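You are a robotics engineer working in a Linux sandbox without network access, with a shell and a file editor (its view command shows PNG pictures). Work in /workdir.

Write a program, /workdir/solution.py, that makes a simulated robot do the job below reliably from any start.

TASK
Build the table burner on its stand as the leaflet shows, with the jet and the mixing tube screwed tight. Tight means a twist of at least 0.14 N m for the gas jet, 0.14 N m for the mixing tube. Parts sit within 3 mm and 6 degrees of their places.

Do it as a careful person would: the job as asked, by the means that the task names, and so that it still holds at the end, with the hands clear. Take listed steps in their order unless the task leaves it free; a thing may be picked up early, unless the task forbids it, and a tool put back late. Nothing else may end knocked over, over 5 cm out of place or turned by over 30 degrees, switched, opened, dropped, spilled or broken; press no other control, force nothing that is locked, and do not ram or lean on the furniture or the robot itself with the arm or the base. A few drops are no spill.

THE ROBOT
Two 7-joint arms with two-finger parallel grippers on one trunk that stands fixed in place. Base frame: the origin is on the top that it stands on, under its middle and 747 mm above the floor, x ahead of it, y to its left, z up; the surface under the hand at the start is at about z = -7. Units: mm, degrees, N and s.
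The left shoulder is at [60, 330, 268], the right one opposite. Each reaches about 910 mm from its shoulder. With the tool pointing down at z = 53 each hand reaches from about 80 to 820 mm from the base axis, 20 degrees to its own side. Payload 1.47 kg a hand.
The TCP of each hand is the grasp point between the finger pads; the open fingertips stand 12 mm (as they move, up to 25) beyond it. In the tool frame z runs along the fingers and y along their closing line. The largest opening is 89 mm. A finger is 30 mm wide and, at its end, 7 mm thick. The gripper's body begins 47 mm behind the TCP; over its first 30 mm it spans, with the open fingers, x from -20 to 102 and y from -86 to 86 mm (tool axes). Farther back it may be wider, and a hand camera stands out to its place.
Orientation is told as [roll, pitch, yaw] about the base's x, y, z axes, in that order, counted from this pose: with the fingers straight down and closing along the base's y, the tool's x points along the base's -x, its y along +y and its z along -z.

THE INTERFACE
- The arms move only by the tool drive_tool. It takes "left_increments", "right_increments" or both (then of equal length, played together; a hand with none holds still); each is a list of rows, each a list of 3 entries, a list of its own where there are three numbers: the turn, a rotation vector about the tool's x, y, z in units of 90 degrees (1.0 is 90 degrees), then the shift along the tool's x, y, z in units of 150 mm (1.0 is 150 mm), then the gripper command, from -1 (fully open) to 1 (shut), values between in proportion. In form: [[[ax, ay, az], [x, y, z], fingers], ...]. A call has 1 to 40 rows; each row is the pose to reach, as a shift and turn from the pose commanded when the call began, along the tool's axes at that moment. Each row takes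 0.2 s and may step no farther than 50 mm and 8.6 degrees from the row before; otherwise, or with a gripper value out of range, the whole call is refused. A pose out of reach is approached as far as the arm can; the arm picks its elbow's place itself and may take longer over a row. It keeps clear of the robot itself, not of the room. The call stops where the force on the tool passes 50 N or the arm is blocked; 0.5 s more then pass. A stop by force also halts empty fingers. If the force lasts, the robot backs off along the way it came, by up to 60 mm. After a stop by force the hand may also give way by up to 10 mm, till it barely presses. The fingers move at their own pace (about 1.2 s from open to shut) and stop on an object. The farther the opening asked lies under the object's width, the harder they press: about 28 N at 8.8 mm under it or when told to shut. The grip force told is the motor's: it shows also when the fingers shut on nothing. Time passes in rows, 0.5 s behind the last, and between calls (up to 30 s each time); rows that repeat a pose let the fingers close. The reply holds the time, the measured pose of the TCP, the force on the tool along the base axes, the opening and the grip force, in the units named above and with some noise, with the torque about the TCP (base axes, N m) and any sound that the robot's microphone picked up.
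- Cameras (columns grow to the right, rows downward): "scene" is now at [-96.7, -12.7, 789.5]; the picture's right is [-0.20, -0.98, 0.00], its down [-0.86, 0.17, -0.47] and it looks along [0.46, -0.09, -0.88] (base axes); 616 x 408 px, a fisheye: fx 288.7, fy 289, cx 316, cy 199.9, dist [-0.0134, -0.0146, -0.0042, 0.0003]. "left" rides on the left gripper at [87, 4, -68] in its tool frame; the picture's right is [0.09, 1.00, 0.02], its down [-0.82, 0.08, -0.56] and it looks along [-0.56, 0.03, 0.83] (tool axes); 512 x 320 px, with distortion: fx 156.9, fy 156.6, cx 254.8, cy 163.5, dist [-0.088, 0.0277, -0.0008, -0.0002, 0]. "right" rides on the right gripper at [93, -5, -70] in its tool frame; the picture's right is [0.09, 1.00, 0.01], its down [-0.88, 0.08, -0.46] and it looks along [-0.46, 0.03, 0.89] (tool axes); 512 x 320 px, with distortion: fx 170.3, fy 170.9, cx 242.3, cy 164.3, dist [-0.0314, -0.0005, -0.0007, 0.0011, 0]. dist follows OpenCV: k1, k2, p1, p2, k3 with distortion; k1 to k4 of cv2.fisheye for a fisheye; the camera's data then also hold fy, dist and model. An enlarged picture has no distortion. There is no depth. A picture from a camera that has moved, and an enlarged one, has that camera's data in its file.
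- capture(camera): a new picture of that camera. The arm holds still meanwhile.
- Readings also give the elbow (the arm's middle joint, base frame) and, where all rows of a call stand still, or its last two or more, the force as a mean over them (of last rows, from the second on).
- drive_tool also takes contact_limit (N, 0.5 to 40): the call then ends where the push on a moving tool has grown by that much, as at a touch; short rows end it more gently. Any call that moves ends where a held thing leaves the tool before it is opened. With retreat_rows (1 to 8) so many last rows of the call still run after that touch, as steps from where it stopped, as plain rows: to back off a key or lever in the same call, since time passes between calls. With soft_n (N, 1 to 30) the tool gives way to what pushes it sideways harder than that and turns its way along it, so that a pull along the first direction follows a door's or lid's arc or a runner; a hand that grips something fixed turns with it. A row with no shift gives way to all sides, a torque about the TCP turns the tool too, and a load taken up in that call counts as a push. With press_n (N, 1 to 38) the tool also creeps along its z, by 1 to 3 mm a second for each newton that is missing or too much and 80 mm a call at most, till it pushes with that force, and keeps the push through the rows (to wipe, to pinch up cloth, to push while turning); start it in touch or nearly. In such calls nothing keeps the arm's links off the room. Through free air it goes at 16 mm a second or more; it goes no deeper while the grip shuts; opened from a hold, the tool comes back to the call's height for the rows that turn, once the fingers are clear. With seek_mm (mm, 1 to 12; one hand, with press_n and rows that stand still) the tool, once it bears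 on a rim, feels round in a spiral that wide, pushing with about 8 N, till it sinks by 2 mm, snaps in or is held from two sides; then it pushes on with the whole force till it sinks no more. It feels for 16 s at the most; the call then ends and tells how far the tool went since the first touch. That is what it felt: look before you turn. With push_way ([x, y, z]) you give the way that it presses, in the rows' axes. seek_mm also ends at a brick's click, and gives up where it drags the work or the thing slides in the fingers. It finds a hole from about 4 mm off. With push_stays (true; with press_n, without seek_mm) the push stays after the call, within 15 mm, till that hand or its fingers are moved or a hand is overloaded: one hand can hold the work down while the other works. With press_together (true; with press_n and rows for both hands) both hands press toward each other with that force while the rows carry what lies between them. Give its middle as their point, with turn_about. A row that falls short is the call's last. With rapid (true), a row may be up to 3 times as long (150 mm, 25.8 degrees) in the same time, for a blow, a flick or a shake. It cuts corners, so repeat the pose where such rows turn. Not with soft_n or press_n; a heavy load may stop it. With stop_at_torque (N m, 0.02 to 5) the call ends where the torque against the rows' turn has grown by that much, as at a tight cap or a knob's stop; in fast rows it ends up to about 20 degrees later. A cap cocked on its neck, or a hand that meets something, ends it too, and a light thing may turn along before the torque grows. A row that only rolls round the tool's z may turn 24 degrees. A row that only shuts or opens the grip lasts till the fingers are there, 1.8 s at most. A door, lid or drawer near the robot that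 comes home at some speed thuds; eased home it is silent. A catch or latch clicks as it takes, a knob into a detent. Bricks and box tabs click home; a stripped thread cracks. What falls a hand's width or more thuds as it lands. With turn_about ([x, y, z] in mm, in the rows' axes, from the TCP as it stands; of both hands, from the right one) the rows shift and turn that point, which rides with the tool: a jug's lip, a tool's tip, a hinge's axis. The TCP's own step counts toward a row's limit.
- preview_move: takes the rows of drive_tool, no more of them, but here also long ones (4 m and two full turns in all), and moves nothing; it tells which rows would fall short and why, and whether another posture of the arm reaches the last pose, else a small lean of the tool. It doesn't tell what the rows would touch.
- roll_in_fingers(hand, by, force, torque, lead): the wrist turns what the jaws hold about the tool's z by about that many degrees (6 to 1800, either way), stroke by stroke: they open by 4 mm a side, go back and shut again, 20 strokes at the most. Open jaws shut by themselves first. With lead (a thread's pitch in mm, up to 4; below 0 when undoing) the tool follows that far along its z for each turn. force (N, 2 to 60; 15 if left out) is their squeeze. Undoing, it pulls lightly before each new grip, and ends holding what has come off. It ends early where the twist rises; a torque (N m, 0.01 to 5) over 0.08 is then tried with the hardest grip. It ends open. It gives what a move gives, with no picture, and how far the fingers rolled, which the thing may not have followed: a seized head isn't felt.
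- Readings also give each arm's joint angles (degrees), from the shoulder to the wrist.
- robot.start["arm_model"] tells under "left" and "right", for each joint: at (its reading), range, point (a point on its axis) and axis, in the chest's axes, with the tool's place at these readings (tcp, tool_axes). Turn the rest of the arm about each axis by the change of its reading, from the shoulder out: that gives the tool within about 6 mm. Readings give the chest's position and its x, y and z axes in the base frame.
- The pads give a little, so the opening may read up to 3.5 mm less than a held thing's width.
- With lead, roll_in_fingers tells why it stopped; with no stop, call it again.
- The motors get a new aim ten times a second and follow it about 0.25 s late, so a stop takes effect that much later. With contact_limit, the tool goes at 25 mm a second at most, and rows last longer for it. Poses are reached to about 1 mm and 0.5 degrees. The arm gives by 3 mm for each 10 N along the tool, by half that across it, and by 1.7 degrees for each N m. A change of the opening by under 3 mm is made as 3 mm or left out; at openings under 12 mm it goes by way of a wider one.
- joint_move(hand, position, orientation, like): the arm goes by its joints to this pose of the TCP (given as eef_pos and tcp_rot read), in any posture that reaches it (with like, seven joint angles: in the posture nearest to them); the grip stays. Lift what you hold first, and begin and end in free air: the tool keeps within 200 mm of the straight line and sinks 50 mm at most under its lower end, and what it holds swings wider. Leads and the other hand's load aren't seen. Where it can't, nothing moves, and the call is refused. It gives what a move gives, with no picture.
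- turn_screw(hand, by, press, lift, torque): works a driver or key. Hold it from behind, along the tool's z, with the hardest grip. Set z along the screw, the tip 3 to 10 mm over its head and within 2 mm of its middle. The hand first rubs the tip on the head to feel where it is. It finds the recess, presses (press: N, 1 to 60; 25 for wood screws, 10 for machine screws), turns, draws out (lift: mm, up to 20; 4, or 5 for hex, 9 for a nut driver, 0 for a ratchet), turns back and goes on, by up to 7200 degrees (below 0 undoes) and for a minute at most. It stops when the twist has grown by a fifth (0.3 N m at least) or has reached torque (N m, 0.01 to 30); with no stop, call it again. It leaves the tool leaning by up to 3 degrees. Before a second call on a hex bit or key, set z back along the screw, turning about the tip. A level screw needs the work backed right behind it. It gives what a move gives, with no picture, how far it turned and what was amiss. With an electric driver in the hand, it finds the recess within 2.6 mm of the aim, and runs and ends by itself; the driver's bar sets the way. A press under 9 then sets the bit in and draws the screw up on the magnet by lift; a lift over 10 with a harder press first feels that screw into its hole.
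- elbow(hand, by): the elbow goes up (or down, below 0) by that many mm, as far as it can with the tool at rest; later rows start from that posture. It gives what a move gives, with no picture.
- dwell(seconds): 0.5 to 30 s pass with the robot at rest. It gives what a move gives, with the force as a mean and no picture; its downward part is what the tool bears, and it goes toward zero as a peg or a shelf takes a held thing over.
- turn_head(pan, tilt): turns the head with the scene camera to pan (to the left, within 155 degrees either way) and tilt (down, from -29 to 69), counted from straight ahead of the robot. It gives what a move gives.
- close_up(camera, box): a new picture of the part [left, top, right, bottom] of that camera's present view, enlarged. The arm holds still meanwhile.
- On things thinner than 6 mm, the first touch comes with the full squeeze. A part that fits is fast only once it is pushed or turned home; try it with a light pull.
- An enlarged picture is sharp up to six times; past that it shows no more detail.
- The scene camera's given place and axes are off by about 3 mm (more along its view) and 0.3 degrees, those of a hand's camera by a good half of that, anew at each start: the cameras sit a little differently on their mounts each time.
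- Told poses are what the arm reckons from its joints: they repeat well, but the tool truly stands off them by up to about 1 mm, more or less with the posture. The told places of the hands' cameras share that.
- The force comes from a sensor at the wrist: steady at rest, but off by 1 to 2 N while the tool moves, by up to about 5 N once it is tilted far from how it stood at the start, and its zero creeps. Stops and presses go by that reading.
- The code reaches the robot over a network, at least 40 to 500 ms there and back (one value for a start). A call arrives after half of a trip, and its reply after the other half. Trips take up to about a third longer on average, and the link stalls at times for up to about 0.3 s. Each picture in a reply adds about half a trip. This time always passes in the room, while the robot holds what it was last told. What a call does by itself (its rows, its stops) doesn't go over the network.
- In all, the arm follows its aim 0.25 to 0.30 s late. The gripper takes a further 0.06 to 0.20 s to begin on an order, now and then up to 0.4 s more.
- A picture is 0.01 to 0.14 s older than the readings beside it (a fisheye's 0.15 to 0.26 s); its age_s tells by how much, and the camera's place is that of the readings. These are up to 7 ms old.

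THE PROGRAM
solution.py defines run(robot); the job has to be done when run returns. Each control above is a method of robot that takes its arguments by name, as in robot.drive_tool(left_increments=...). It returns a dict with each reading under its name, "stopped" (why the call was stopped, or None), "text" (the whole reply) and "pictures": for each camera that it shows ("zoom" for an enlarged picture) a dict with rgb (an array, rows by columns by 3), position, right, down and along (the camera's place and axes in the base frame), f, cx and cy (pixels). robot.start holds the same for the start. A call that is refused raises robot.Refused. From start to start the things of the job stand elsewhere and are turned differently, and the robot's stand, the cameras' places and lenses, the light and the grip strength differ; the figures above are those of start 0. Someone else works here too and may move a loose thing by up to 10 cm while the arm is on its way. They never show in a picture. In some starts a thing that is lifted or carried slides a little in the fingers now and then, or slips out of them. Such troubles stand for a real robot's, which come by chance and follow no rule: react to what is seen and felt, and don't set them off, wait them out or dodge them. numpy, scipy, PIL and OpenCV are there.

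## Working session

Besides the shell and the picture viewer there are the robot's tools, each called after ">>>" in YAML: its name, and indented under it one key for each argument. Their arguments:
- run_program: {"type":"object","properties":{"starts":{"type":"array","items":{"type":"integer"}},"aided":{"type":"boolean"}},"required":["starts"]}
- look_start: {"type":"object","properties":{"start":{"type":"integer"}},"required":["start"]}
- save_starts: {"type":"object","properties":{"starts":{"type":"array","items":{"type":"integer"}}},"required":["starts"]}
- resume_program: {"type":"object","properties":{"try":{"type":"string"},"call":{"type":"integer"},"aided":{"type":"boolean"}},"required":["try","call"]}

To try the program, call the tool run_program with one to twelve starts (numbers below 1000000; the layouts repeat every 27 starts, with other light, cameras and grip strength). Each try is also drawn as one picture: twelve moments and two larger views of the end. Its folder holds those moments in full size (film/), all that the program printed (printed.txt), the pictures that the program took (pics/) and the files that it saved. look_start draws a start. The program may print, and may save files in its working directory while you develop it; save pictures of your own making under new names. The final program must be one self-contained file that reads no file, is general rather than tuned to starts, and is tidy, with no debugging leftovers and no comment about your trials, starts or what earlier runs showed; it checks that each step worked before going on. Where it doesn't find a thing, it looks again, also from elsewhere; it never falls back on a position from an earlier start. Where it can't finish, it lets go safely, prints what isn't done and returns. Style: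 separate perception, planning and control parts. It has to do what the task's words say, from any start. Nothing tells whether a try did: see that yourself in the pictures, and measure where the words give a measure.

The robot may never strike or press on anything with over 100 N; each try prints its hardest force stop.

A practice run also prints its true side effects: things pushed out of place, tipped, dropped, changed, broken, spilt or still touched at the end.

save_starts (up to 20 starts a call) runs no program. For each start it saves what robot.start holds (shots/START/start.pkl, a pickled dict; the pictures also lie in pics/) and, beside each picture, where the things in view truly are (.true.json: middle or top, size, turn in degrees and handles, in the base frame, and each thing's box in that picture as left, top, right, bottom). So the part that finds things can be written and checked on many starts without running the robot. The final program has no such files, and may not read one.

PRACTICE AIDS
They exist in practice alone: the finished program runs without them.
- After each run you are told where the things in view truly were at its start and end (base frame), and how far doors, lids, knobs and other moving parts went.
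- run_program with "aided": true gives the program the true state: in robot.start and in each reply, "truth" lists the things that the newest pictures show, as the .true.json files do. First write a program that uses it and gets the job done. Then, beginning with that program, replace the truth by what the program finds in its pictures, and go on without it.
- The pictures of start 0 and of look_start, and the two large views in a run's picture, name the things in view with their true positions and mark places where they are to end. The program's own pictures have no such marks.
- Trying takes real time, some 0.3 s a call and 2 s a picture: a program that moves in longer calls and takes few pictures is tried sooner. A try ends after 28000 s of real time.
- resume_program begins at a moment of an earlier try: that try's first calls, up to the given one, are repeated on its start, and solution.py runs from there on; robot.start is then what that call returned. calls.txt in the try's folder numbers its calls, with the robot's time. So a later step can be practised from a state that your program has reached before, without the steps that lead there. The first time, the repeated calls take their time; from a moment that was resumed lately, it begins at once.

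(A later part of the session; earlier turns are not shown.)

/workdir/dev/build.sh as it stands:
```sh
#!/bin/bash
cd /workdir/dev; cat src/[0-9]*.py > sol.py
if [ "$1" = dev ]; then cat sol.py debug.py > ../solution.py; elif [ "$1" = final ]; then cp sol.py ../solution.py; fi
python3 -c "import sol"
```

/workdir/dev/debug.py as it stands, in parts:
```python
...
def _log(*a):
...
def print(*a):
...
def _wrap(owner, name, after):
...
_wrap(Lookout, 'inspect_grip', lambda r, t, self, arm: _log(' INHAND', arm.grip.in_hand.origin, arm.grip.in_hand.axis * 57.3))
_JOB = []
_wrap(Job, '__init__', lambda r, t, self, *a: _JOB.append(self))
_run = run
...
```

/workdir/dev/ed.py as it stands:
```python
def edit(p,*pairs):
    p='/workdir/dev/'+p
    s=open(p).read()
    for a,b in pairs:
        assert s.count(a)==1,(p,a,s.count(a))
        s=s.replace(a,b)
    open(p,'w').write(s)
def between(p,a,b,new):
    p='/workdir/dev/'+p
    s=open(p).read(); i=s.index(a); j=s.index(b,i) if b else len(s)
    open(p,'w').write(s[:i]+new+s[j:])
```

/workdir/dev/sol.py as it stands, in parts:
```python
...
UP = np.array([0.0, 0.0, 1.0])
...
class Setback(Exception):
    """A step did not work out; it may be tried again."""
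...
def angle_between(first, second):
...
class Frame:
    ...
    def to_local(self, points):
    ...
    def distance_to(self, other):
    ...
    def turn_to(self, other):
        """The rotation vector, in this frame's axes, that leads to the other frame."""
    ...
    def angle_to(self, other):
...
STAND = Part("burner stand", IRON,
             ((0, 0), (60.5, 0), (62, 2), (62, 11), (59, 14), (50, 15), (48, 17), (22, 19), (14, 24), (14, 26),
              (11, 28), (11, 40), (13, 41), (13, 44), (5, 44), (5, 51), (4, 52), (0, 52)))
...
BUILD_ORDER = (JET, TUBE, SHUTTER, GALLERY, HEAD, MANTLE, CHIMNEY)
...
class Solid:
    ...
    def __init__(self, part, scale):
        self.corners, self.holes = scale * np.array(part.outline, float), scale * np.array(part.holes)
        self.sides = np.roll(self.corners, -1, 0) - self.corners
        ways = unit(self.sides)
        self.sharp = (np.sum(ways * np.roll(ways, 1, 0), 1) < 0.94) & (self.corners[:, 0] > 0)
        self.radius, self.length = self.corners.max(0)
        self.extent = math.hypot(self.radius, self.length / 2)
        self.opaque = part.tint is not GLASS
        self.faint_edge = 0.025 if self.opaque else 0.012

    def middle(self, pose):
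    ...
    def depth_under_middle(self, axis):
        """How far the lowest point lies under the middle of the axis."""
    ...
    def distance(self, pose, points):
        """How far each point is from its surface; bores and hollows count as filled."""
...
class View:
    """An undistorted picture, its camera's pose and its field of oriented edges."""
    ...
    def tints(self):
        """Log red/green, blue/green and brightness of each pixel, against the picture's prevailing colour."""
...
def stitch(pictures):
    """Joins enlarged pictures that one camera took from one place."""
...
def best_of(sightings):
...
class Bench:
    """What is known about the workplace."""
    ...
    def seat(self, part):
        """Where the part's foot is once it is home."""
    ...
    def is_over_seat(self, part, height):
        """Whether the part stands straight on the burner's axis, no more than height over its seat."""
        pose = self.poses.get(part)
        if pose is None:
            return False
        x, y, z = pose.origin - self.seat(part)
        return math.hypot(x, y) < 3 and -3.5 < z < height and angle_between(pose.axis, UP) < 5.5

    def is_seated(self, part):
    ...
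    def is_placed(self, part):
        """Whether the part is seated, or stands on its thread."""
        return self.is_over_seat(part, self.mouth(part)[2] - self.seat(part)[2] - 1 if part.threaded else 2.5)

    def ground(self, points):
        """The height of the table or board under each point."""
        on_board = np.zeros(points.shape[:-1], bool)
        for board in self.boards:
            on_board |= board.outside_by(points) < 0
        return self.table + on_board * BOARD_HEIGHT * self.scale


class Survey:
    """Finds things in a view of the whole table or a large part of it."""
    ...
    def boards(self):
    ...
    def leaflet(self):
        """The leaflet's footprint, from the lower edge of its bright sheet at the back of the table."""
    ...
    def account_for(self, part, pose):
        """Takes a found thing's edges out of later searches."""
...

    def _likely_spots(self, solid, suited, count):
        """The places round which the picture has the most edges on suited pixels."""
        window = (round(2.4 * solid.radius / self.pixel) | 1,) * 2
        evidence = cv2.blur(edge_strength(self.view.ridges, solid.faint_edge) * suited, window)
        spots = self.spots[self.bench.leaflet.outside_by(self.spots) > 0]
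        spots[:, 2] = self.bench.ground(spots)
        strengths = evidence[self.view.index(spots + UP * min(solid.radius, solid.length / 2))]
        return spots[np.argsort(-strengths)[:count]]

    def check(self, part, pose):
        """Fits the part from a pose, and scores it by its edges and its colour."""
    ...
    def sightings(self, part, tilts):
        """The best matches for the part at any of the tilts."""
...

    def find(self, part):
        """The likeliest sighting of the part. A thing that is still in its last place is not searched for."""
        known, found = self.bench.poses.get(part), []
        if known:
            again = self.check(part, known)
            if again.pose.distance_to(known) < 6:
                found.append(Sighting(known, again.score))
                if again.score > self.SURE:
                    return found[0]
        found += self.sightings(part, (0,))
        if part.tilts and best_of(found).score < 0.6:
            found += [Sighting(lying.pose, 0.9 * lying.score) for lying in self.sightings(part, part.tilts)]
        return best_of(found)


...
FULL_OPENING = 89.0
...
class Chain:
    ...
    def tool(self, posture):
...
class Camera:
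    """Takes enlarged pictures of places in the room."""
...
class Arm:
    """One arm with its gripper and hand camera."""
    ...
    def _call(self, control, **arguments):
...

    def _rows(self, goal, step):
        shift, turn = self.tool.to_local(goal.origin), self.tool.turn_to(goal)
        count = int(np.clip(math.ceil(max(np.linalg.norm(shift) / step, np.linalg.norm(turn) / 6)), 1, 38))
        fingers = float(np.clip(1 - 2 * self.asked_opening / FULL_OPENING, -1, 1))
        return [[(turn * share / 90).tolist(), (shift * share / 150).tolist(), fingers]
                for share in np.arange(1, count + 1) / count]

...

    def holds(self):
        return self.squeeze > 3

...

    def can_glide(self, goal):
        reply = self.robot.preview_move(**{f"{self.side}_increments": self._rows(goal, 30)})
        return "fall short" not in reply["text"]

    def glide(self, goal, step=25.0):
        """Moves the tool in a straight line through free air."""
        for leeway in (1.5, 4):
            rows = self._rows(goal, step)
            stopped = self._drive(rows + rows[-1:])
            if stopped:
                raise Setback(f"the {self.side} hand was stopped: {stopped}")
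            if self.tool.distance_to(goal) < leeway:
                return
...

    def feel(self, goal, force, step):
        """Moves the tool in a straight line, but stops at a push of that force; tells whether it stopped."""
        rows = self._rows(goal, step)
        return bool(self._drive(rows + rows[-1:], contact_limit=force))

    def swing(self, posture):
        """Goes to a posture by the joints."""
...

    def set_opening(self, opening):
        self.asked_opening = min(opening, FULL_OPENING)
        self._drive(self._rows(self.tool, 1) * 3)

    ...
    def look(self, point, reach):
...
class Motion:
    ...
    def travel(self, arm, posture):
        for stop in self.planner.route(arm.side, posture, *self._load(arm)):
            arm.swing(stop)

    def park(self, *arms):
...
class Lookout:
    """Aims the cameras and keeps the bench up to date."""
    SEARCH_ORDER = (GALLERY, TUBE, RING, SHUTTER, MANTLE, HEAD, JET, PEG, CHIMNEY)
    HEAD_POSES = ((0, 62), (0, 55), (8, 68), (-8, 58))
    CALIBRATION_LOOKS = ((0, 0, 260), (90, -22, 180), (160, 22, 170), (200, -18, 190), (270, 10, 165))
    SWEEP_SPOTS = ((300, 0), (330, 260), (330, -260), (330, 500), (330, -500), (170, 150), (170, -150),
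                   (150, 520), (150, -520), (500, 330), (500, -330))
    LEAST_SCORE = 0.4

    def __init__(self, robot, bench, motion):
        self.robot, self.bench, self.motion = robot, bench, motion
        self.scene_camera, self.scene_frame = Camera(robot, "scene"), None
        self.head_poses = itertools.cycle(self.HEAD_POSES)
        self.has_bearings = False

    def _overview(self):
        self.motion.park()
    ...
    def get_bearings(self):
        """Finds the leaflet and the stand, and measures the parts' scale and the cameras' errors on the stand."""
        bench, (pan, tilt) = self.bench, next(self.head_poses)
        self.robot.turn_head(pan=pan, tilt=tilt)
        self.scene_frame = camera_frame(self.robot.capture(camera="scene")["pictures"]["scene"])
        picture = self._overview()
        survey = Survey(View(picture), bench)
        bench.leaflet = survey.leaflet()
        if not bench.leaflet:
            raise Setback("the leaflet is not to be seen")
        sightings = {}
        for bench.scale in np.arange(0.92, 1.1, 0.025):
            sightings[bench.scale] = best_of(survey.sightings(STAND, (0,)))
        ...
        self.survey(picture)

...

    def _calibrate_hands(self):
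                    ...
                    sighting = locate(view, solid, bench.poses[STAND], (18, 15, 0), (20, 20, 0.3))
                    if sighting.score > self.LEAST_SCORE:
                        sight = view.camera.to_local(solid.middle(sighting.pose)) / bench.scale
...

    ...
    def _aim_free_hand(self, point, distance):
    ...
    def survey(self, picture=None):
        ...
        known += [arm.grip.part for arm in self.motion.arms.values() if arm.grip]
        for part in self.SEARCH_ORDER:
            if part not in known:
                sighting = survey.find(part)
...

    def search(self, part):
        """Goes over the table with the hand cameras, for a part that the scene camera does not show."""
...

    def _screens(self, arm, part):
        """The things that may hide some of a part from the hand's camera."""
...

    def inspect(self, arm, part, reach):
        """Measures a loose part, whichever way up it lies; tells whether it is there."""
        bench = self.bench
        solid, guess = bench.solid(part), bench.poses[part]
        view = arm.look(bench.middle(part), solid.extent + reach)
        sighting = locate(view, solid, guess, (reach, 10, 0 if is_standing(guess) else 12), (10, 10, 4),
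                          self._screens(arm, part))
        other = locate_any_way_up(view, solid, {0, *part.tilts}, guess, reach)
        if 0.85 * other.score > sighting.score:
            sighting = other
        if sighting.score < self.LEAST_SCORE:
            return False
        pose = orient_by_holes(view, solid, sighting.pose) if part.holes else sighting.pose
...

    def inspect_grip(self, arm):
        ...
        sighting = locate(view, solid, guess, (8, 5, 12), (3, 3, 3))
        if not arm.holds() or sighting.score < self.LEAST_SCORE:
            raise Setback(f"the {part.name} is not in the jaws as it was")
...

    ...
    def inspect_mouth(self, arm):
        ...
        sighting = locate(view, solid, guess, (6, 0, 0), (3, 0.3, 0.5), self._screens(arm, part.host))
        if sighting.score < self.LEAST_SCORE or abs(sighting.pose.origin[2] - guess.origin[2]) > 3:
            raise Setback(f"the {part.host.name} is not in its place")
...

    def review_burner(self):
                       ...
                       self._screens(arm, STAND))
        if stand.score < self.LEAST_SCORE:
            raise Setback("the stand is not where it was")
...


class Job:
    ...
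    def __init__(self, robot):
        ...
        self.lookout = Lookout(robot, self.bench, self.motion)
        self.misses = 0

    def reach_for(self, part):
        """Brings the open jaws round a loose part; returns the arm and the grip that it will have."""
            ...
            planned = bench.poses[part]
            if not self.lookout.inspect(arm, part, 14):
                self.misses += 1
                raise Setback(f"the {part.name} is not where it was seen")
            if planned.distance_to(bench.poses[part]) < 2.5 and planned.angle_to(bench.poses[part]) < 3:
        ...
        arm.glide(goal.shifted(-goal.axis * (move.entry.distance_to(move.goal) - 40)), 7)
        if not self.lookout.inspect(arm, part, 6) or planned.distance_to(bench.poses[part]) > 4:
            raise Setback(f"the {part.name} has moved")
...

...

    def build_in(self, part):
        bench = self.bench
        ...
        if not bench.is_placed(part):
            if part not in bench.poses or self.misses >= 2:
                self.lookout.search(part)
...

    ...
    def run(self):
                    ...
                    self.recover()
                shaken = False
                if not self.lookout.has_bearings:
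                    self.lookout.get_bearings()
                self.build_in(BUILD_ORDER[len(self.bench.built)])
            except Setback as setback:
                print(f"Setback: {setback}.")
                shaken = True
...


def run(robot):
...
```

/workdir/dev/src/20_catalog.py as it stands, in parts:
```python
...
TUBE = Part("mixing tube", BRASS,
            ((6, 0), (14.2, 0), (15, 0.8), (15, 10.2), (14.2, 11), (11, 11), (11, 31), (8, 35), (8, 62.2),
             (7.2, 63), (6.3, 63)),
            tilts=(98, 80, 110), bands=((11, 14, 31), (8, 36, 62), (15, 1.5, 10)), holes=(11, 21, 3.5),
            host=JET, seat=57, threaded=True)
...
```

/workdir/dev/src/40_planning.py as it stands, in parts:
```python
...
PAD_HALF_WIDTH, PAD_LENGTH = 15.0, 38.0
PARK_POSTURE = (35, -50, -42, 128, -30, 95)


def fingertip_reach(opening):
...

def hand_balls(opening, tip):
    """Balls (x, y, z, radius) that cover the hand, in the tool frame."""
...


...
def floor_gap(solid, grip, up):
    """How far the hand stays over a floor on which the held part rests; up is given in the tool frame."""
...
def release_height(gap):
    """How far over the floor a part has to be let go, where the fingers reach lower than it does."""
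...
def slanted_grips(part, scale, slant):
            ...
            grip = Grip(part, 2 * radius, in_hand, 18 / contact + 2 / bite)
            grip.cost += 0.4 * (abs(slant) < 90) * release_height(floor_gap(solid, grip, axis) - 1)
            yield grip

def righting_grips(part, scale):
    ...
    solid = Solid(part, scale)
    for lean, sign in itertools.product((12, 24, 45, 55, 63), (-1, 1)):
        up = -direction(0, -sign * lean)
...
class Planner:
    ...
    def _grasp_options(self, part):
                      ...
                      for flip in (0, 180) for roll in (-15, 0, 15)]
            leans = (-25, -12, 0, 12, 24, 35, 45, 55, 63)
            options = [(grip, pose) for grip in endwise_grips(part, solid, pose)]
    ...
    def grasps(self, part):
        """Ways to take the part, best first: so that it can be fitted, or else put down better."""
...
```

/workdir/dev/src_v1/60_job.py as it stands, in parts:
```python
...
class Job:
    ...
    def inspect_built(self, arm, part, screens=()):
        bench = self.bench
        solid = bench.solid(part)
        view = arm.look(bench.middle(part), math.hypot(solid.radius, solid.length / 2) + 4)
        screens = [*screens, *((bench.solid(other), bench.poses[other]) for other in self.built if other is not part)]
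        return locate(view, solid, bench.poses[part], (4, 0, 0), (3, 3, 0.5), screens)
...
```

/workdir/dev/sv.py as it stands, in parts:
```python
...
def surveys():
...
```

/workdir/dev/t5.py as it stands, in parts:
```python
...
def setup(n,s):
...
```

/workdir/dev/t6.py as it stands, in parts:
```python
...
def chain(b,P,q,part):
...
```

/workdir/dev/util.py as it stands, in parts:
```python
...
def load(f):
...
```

```bash
cd /workdir/dev; cat > /tmp/e3.py <<'E'
import sys; sys.path.insert(0,'/workdir/dev')
from ed import edit, between
P='src/40_planning.py'
edit(P,('''            grip.cost += 0.4 * (abs(slant) < 90) * release_height(floor_gap(solid, grip, axis) - 1)
''','''            if abs(slant) < 90:
                grip.cost += np.interp(floor_gap(solid, grip, axis), (-5.5, -4, 2.5), (6, 2, 0))
'''),
("itertools.product((12, 24, 45, 55, 63), (-1, 1))","itertools.product(RIGHTING_LEANS, (-1, 1))"),
("leans = (-25, -12, 0, 12, 24, 35, 45, 55, 63)","leans = (-25, -12, 0, *RIGHTING_LEANS)"),
("PARK_POSTURE = (35, -50, -42, 128, -30, 95)\n","PARK_POSTURE = (35, -50, -42, 128, -30, 95)\nRIGHTING_LEANS = (12, 19, 25, 32, 45, 55, 63)       # of the hand, toward the top end of a lying part\n"),
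("def hand_balls(","@functools.lru_cache\ndef hand_balls("),
)
E
python3 /tmp/e3.py; ./build.sh
cat > /tmp/p.py <<'E'
import sys; sys.path.insert(0,'/workdir/dev')
from t6 import *
import cProfile,pstats
n,s=list(itertools.islice(surveys(),6,7))[0]
b,P,q=setup(n,s)
cProfile.run('P.grasps(TUBE)','/tmp/prof'); pstats.Stats('/tmp/prof').sort_stats('cumtime').print_stats(14)
E
export OMP_NUM_THREADS=1 OPENBLAS_NUM_THREADS=1; python3 /tmp/p.py | tail -18 | cut -c1-130
```

```text
   ncalls  tottime  percall  cumtime  percall filename:lineno(function)
        1    0.000    0.000   10.630   10.630 {built-in method builtins.exec}
        1    0.000    0.000   10.630   10.630 <string>:1(<module>)
        1    0.002    0.002   10.630   10.630 /workdir/dev/sol.py:1028(grasps)
       17    0.000    0.000    9.181    0.540 /workdir/dev/sol.py:1048(_sequel)
       17    0.001    0.000    9.179    0.540 /workdir/dev/sol.py:1130(set_downs)
       89    0.051    0.001    6.737    0.076 /workdir/dev/sol.py:958(_moves)
       45    0.020    0.000    5.745    0.128 /workdir/dev/sol.py:1121(_leavings)
       45    0.058    0.001    5.716    0.127 /workdir/dev/sol.py:1074(_placings)
        2    0.005    0.002    5.652    2.826 /workdir/dev/sol.py:1105(_resting_places)
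      146    1.002    0.007    5.068    0.035 /workdir/dev/sol.py:778(solve)
       29    0.060    0.002    3.938    0.136 /workdir/dev/sol.py:990(_grasps)
      320    0.488    0.002    3.683    0.012 /workdir/dev/sol.py:836(gaps)
     3344    1.374    0.000    2.726    0.001 /workdir/dev/sol.py:755(forward)
      186    0.016    0.000    2.489    0.013 /workdir/dev/sol.py:848(hand_gaps)
```

```bash
cd /workdir/dev; cat > /tmp/e4.py <<'E'
import sys; sys.path.insert(0,'/workdir/dev')
from ed import edit, between
C='src/50_control.py'
between(C,"    def _rows(self, goal, step):","    def holds(self)",'''    def _row(self, goal, share=1.0):
        fingers = float(np.clip(1 - 2 * self.asked_opening / FULL_OPENING, -1, 1))
        return [(self.tool.turn_to(goal) * share / 90).tolist(),
                (self.tool.to_local(goal.origin) * share / 150).tolist(), fingers]

    def _rows(self, goal, step):
        count = int(np.clip(math.ceil(max(self.tool.distance_to(goal) / step, self.tool.angle_to(goal) / 6)), 1, 38))
        return [self._row(goal, share) for share in np.arange(1, count + 1) / count]

    def _drive(self, rows, **options):
        return self._call(self.robot.drive_tool, **{f"{self.side}_increments": rows}, **options)

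    def _drive_freely(self, rows):
        stopped = self._drive(rows + rows[-1:])
        if stopped:
            raise Setback(f"the {self.side} hand was stopped: {stopped}")

    def _can_drive(self, rows):
        return "fall short" not in self.robot.preview_move(**{f"{self.side}_increments": rows})["text"]

''')
between(C,"    def can_glide","    def feel",'''    def can_glide(self, goal):
        return self._can_drive(self._rows(goal, 30))

    def glide(self, goal, step=25.0):
        """Moves the tool in a straight line through free air."""
        for leeway in (1.5, 4):
            self._drive_freely(self._rows(goal, step))
            if self.tool.distance_to(goal) < leeway:
                return
        raise Setback(f"the {self.side} hand fell short")

''')
edit(C,('''    def set_opening(''','''    def carry(self, posture):
        """Goes to a posture like swing, but at a gentle pace wherever rows can follow the same way."""
        way = [self.chain.tool(between) for between in np.linspace(self.posture, posture, 300)]
        paces = np.cumsum([max(a.distance_to(b) / 14, a.angle_to(b) / 6) for a, b in zip(way, way[1:])])
        stops = [way[k + 1] for k in np.searchsorted(paces, np.arange(1, paces[-1]))] + way[-1:]
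        for first in range(0, len(stops), 25):
            rows = [self._row(stop) for stop in stops[first:first + 25]]
            if not self._can_drive(rows):
                break
            self._drive_freely(rows)
        if abs(self.posture - posture).max() > 10 or self.tool.distance_to(way[-1]) > 5:
            self.swing(posture)

    def set_opening('''),
('''            arm.swing(stop)
''','''            (arm.carry if arm.grip else arm.swing)(stop)
'''))
S='src/35_survey.py'
edit(S,('''        return math.hypot(x, y) < 3 and -3.5 < z < height and angle_between(pose.axis, UP) < 5.5
''','''        return math.hypot(x, y) < 3.3 and -4.5 < z < height and angle_between(pose.axis, UP) < 5.5
'''),
("self.seat(part)[2] - 1 if part.threaded else 2.5)","self.seat(part)[2] - 1 if part.threaded else 4)"),
('''    def ground(self, points):
''','''    def is_possible(self, part, pose):
        """Whether the part could rest there: sunk into nothing, and not afloat."""
        solid = self.solid(part)
        middle = solid.middle(pose)
        clearance = min(self.solid(other).distance(self.poses[other], middle) for other in (STAND, *self.built))
        if clearance < 0:
            return pose.origin[2] > self.seat(part)[2] - 4.5
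        height = middle[2] - solid.depth_under_middle(pose.axis) - self.table
        return height > -8 and (height < 32 or clearance < solid.extent)

    def ground(self, points):
'''),
('''    def _likely_spots(''','''    def skip_unchanged(self, earlier):
        """Takes all that looks as it did in an earlier view from the same place out of later searches."""
        changed = np.uint8(abs(self.tints - earlier.tints()).max(2) > 0.07)
        self.unexplained *= cv2.dilate(cv2.erode(changed, np.ones((3, 3))), np.ones((13, 13)))

    def _likely_spots('''),
('''        return spots[np.argsort(-strengths)[:count]]
''','''        return spots[np.argsort(-strengths)[:np.clip(np.sum(strengths > 1e-4), 1, count)]]
'''),
('''    def find(self, part):
''','''    def suspects(self, part, count):
        """Up to so many poses, well apart, at which the part may lie; the likeliest first."""
        for other, pose in self.bench.poses.items():
            if other is not STAND:
                self.account_for(other, pose)
        poses = []
        while len(poses) < count:
            sighting = best_of(self.sightings(part, (0,)) + self.sightings(part, part.tilts))
            if sighting.score < 0.8 * self.LEAST:
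                break
            poses.append(sighting.pose)
            self.account_for(part, sighting.pose)
        return poses

    def find(self, part):
'''))
J='src/60_job.py'
between(J,"    def search(self, part):","    def _screens",'''    def _suspects(self, part):
        """Poses that the part may have: as the scene camera suggests, then as the hands' cameras do."""
        bench = self.bench
        if part in bench.poses:
            yield bench.poses.pop(part)
        view = View(self._overview(), self.scene_camera.correction)
        changes = Survey(view, bench)
        changes.skip_unchanged(self.first_view)
        yield from changes.suspects(part, 3)
        yield from Survey(view, bench).suspects(part, 4)
        for x, y in self.SWEEP_SPOTS:
            spot = np.array([x, y, bench.table])
            with contextlib.suppress(NoWay):
                yield from Survey(self._aim_free_hand(spot, 400).look(spot, 150), bench).suspects(part, 2)

    def search(self, part):
        """Finds a part that may lie anywhere and at any tilt, and makes sure of it from nearby."""
        tried = []
        for pose in self._suspects(part):
            middle = self.bench.solid(part).middle(pose)
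            if all(np.linalg.norm(middle - other) > 15 for other in tried):
                tried.append(middle)
                with contextlib.suppress(NoWay):
                    if self.inspect(self._aim_free_hand(middle, 240), part, pose, 24, range(0, 181, 15)):
                        return
        raise Setback(f"the {part.name} is nowhere to be seen")

''')
edit(J,("def inspect(self, arm, part, reach):","def inspect(self, arm, part, guess, reach, tilts=()):"),
('''        solid, guess = bench.solid(part), bench.poses[part]
        view = arm.look(bench.middle(part), solid.extent + reach)
''','''        solid = bench.solid(part)
        view = arm.look(solid.middle(guess), solid.extent + reach)
'''),
('''"""Measures a loose part, whichever way up it lies; tells whether it is there."""''','''"""Measures a loose part near a guess, whichever way up it lies; tells whether it is there."""'''),
("{0, *part.tilts}, guess","{0, *part.tilts, *tilts}, guess"),
('''            sighting = other
        if sighting.score < self.LEAST_SCORE:
''','''            sighting = other
        if sighting.score < 1.3 * solid.least_score or not bench.is_possible(part, sighting.pose):
'''),
("if not arm.holds() or sighting.score < self.LEAST_SCORE:","if not arm.holds() or sighting.score < solid.least_score:"),
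("if sighting.score > self.LEAST_SCORE:","if sighting.score > solid.least_score:"),
("        if sighting.score < self.LEAST_SCORE:\n            return False","        if sighting.score < solid.least_score or not bench.is_possible(part, sighting.pose):\n            return False"),
("if sighting.score < self.LEAST_SCORE or abs","if sighting.score < solid.least_score or abs"),
("if stand.score < self.LEAST_SCORE:","if stand.score < solid.least_score:"),
("    LEAST_SCORE = 0.4\n",""),
('''        self.scene_camera, self.scene_frame = Camera(robot, "scene"), None
''','''        self.scene_camera, self.scene_frame, self.first_view = Camera(robot, "scene"), None, None
'''),
('''        survey = Survey(View(picture), bench)
''','''        self.first_view = View(picture)
        survey = Survey(self.first_view, bench)
'''),
("        for part in self.SEARCH_ORDER:\n","        for part in sorted(self.SEARCH_ORDER, key=lambda part: part not in bench.poses):\n"),
("        self.misses = 0\n\n","\n"),
('''inspect(arm, part, 14):
                self.misses += 1
''','''inspect(arm, part, planned, 14):
'''),
("        self.misses = 0\n",""),
("inspect(arm, part, 6) or","inspect(arm, part, planned, 6) or"),
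("def build_in(self, part):","def build_in(self, part, in_doubt):"),
("if part not in bench.poses or self.misses >= 2:","if in_doubt or part not in bench.poses:"),
('''                shaken = False
                if not self.lookout.has_bearings:
                    self.lookout.get_bearings()
                self.build_in(BUILD_ORDER[len(self.bench.built)])
''','''                if not self.lookout.has_bearings:
                    self.lookout.get_bearings()
                self.build_in(BUILD_ORDER[len(self.bench.built)], shaken)
                shaken = False
'''))
edit('src/30_perception.py',('''        self.faint_edge = 0.025 if self.opaque else 0.012
''','''        self.faint_edge, self.least_score = (0.025, 0.4) if self.opaque else (0.012, 0.33)
'''))
E
python3 /tmp/e4.py; ./build.sh
cat > t7.py <<'E'
# offline test of suspects(): run dir, first pics, later pics, part index, scale, table
from sol import *
from util import load
import sys,time
np.set_printoptions(precision=0,suppress=True)
d='/workdir/runs/'+sys.argv[1]
def ov(k): return View(stitch([load(f'{d}/pics/{k+i:03d}_zoom.png') for i in range(3)]))
a,v=ov(int(sys.argv[2])),ov(int(sys.argv[3]));part=BUILD_ORDER[int(sys.argv[4])]
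b=Bench();b.scale=float(sys.argv[5]);b.table=float(sys.argv[6]);S=Survey(v,b);b.leaflet=S.leaflet();b.boards=S.boards()
for m in (1,0):
    S=Survey(v,b)
    if m:
        S.skip_unchanged(a);cv2.imwrite('/tmp/o.png',(v.rgb*(0.35+0.65*S.unexplained[...,None]))[...,::-1])
    t=time.time()
    for p in S.suspects(part,3): print(m,b.solid(part).middle(p),round(angle_between(p.axis,UP)),'%.2f'%S.check(part,p).score)
    print(time.time()-t)
E
export OMP_NUM_THREADS=1 OPENBLAS_NUM_THREADS=1; grep CAL ../runs/018_start66/log.txt; python3 t7.py 018_start66 5 80 0 0.966 -4.8
```

```text
[  78]  CAL [314.52 -16.51  20.35] scale 0.9669 [-0.52  1.25 -1.45] [ 0.31  1.58 -1.51] miss 0.29
1 [476.  70.   6.] 136 0.39
4.222952365875244
0 [672. 162.   8.] 87 0.42
0 [ 379. -362.   16.] 140 0.39
0 [635. 156.   8.] 86 0.38
6.485921144485474[ WARN:0@1.091] global loadsave.cpp:1063 imwrite_ Unsupported depth image for selected encoder is fallbacked to CV_8U.
```

View /tmp/o.png

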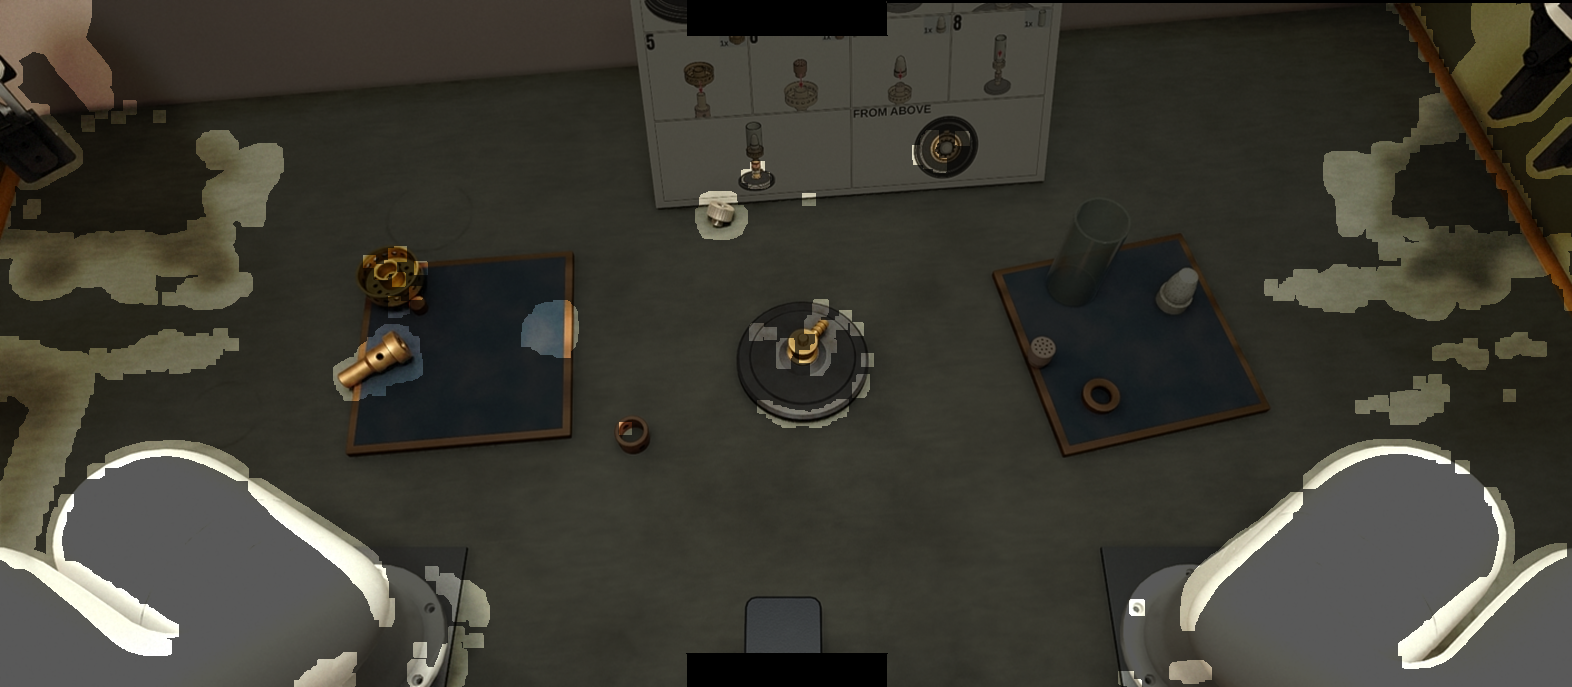

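```bash
cd /workdir/dev; python3 - <<'E'
import sys; sys.path.insert(0,'/workdir/dev')
from ed import edit
edit('src/60_job.py',("if all(np.linalg.norm(middle - other) > 15 for other in tried):","if self.bench.is_possible(part, pose) and all(np.linalg.norm(middle - other) > 15 for other in tried):"))
edit('debug.py',("_JOB = []\n",'''_wrap(Arm, 'carry', lambda r, t, self, q: _log(' CARRIED', np.round(self.posture - q)))
_sw = Arm.swing
def _swing(self, q):
    if self.grip: _log(' SWING-LOADED', np.round(self.posture - q), 'dist %.0f' % self.tool.distance_to(self.chain.tool(q)))
    _sw(self, q)
Arm.swing = _swing
_DROPS = 0
if _DROPS:
    _df = Arm._drive_freely; _dropped = set(); _rng = np.random.default_rng()
    def _dropper(self, rows):
        if self.grip and sys._getframe(1).f_code.co_name == 'carry' and self.grip.part not in _dropped and len(rows) > 5:
            _dropped.add(self.grip.part)
            if _rng.random() < _DROPS:
                k = _rng.integers(1, min(len(rows) - 3, 12)); g = 1 - 2 * (self.grip.width + 8) / 89
                self._drive(rows[:k] + [[a, b, g] for a, b, _ in rows[k:k + 4]]); self.asked_opening = self.grip.width + 8
                raise Setback(f'TEST DROP of the {self.grip.part.name} at {np.round(self.tool.origin)}')
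        _df(self, rows)
    Arm._drive_freely = _dropper
_JOB = []
'''))
E
./build.sh dev; export OMP_NUM_THREADS=1 OPENBLAS_NUM_THREADS=1; (python3 t6.py 0 1 > o0.txt 2>&1 &  python3 t6.py 1 1 > o1.txt 2>&1; wait); cat o0.txt o1.txt | sed 's/ | . c[0-9.]* w.. s0 l0 0s//' | grep -E "mantle|jet|LOOP|NO"
```

```text
0  mantle [ 140. -532.    7.] 100 r c25.3 w32 s112 l19 2s >100(18.7) | r c15.8 w32 s68 l-32 3s >0(10.4)
7  mantle [431. 127.   4.] 100 l c16.4 w31 s68 l-32 8s >0(9.5)
11 gas jet [ 547. -300.    5.] 135 r c19.0 w28 s103 l32 6s >90(14.0) | r c11.1 w28 s71 l-19 2s >0(5.7)
```

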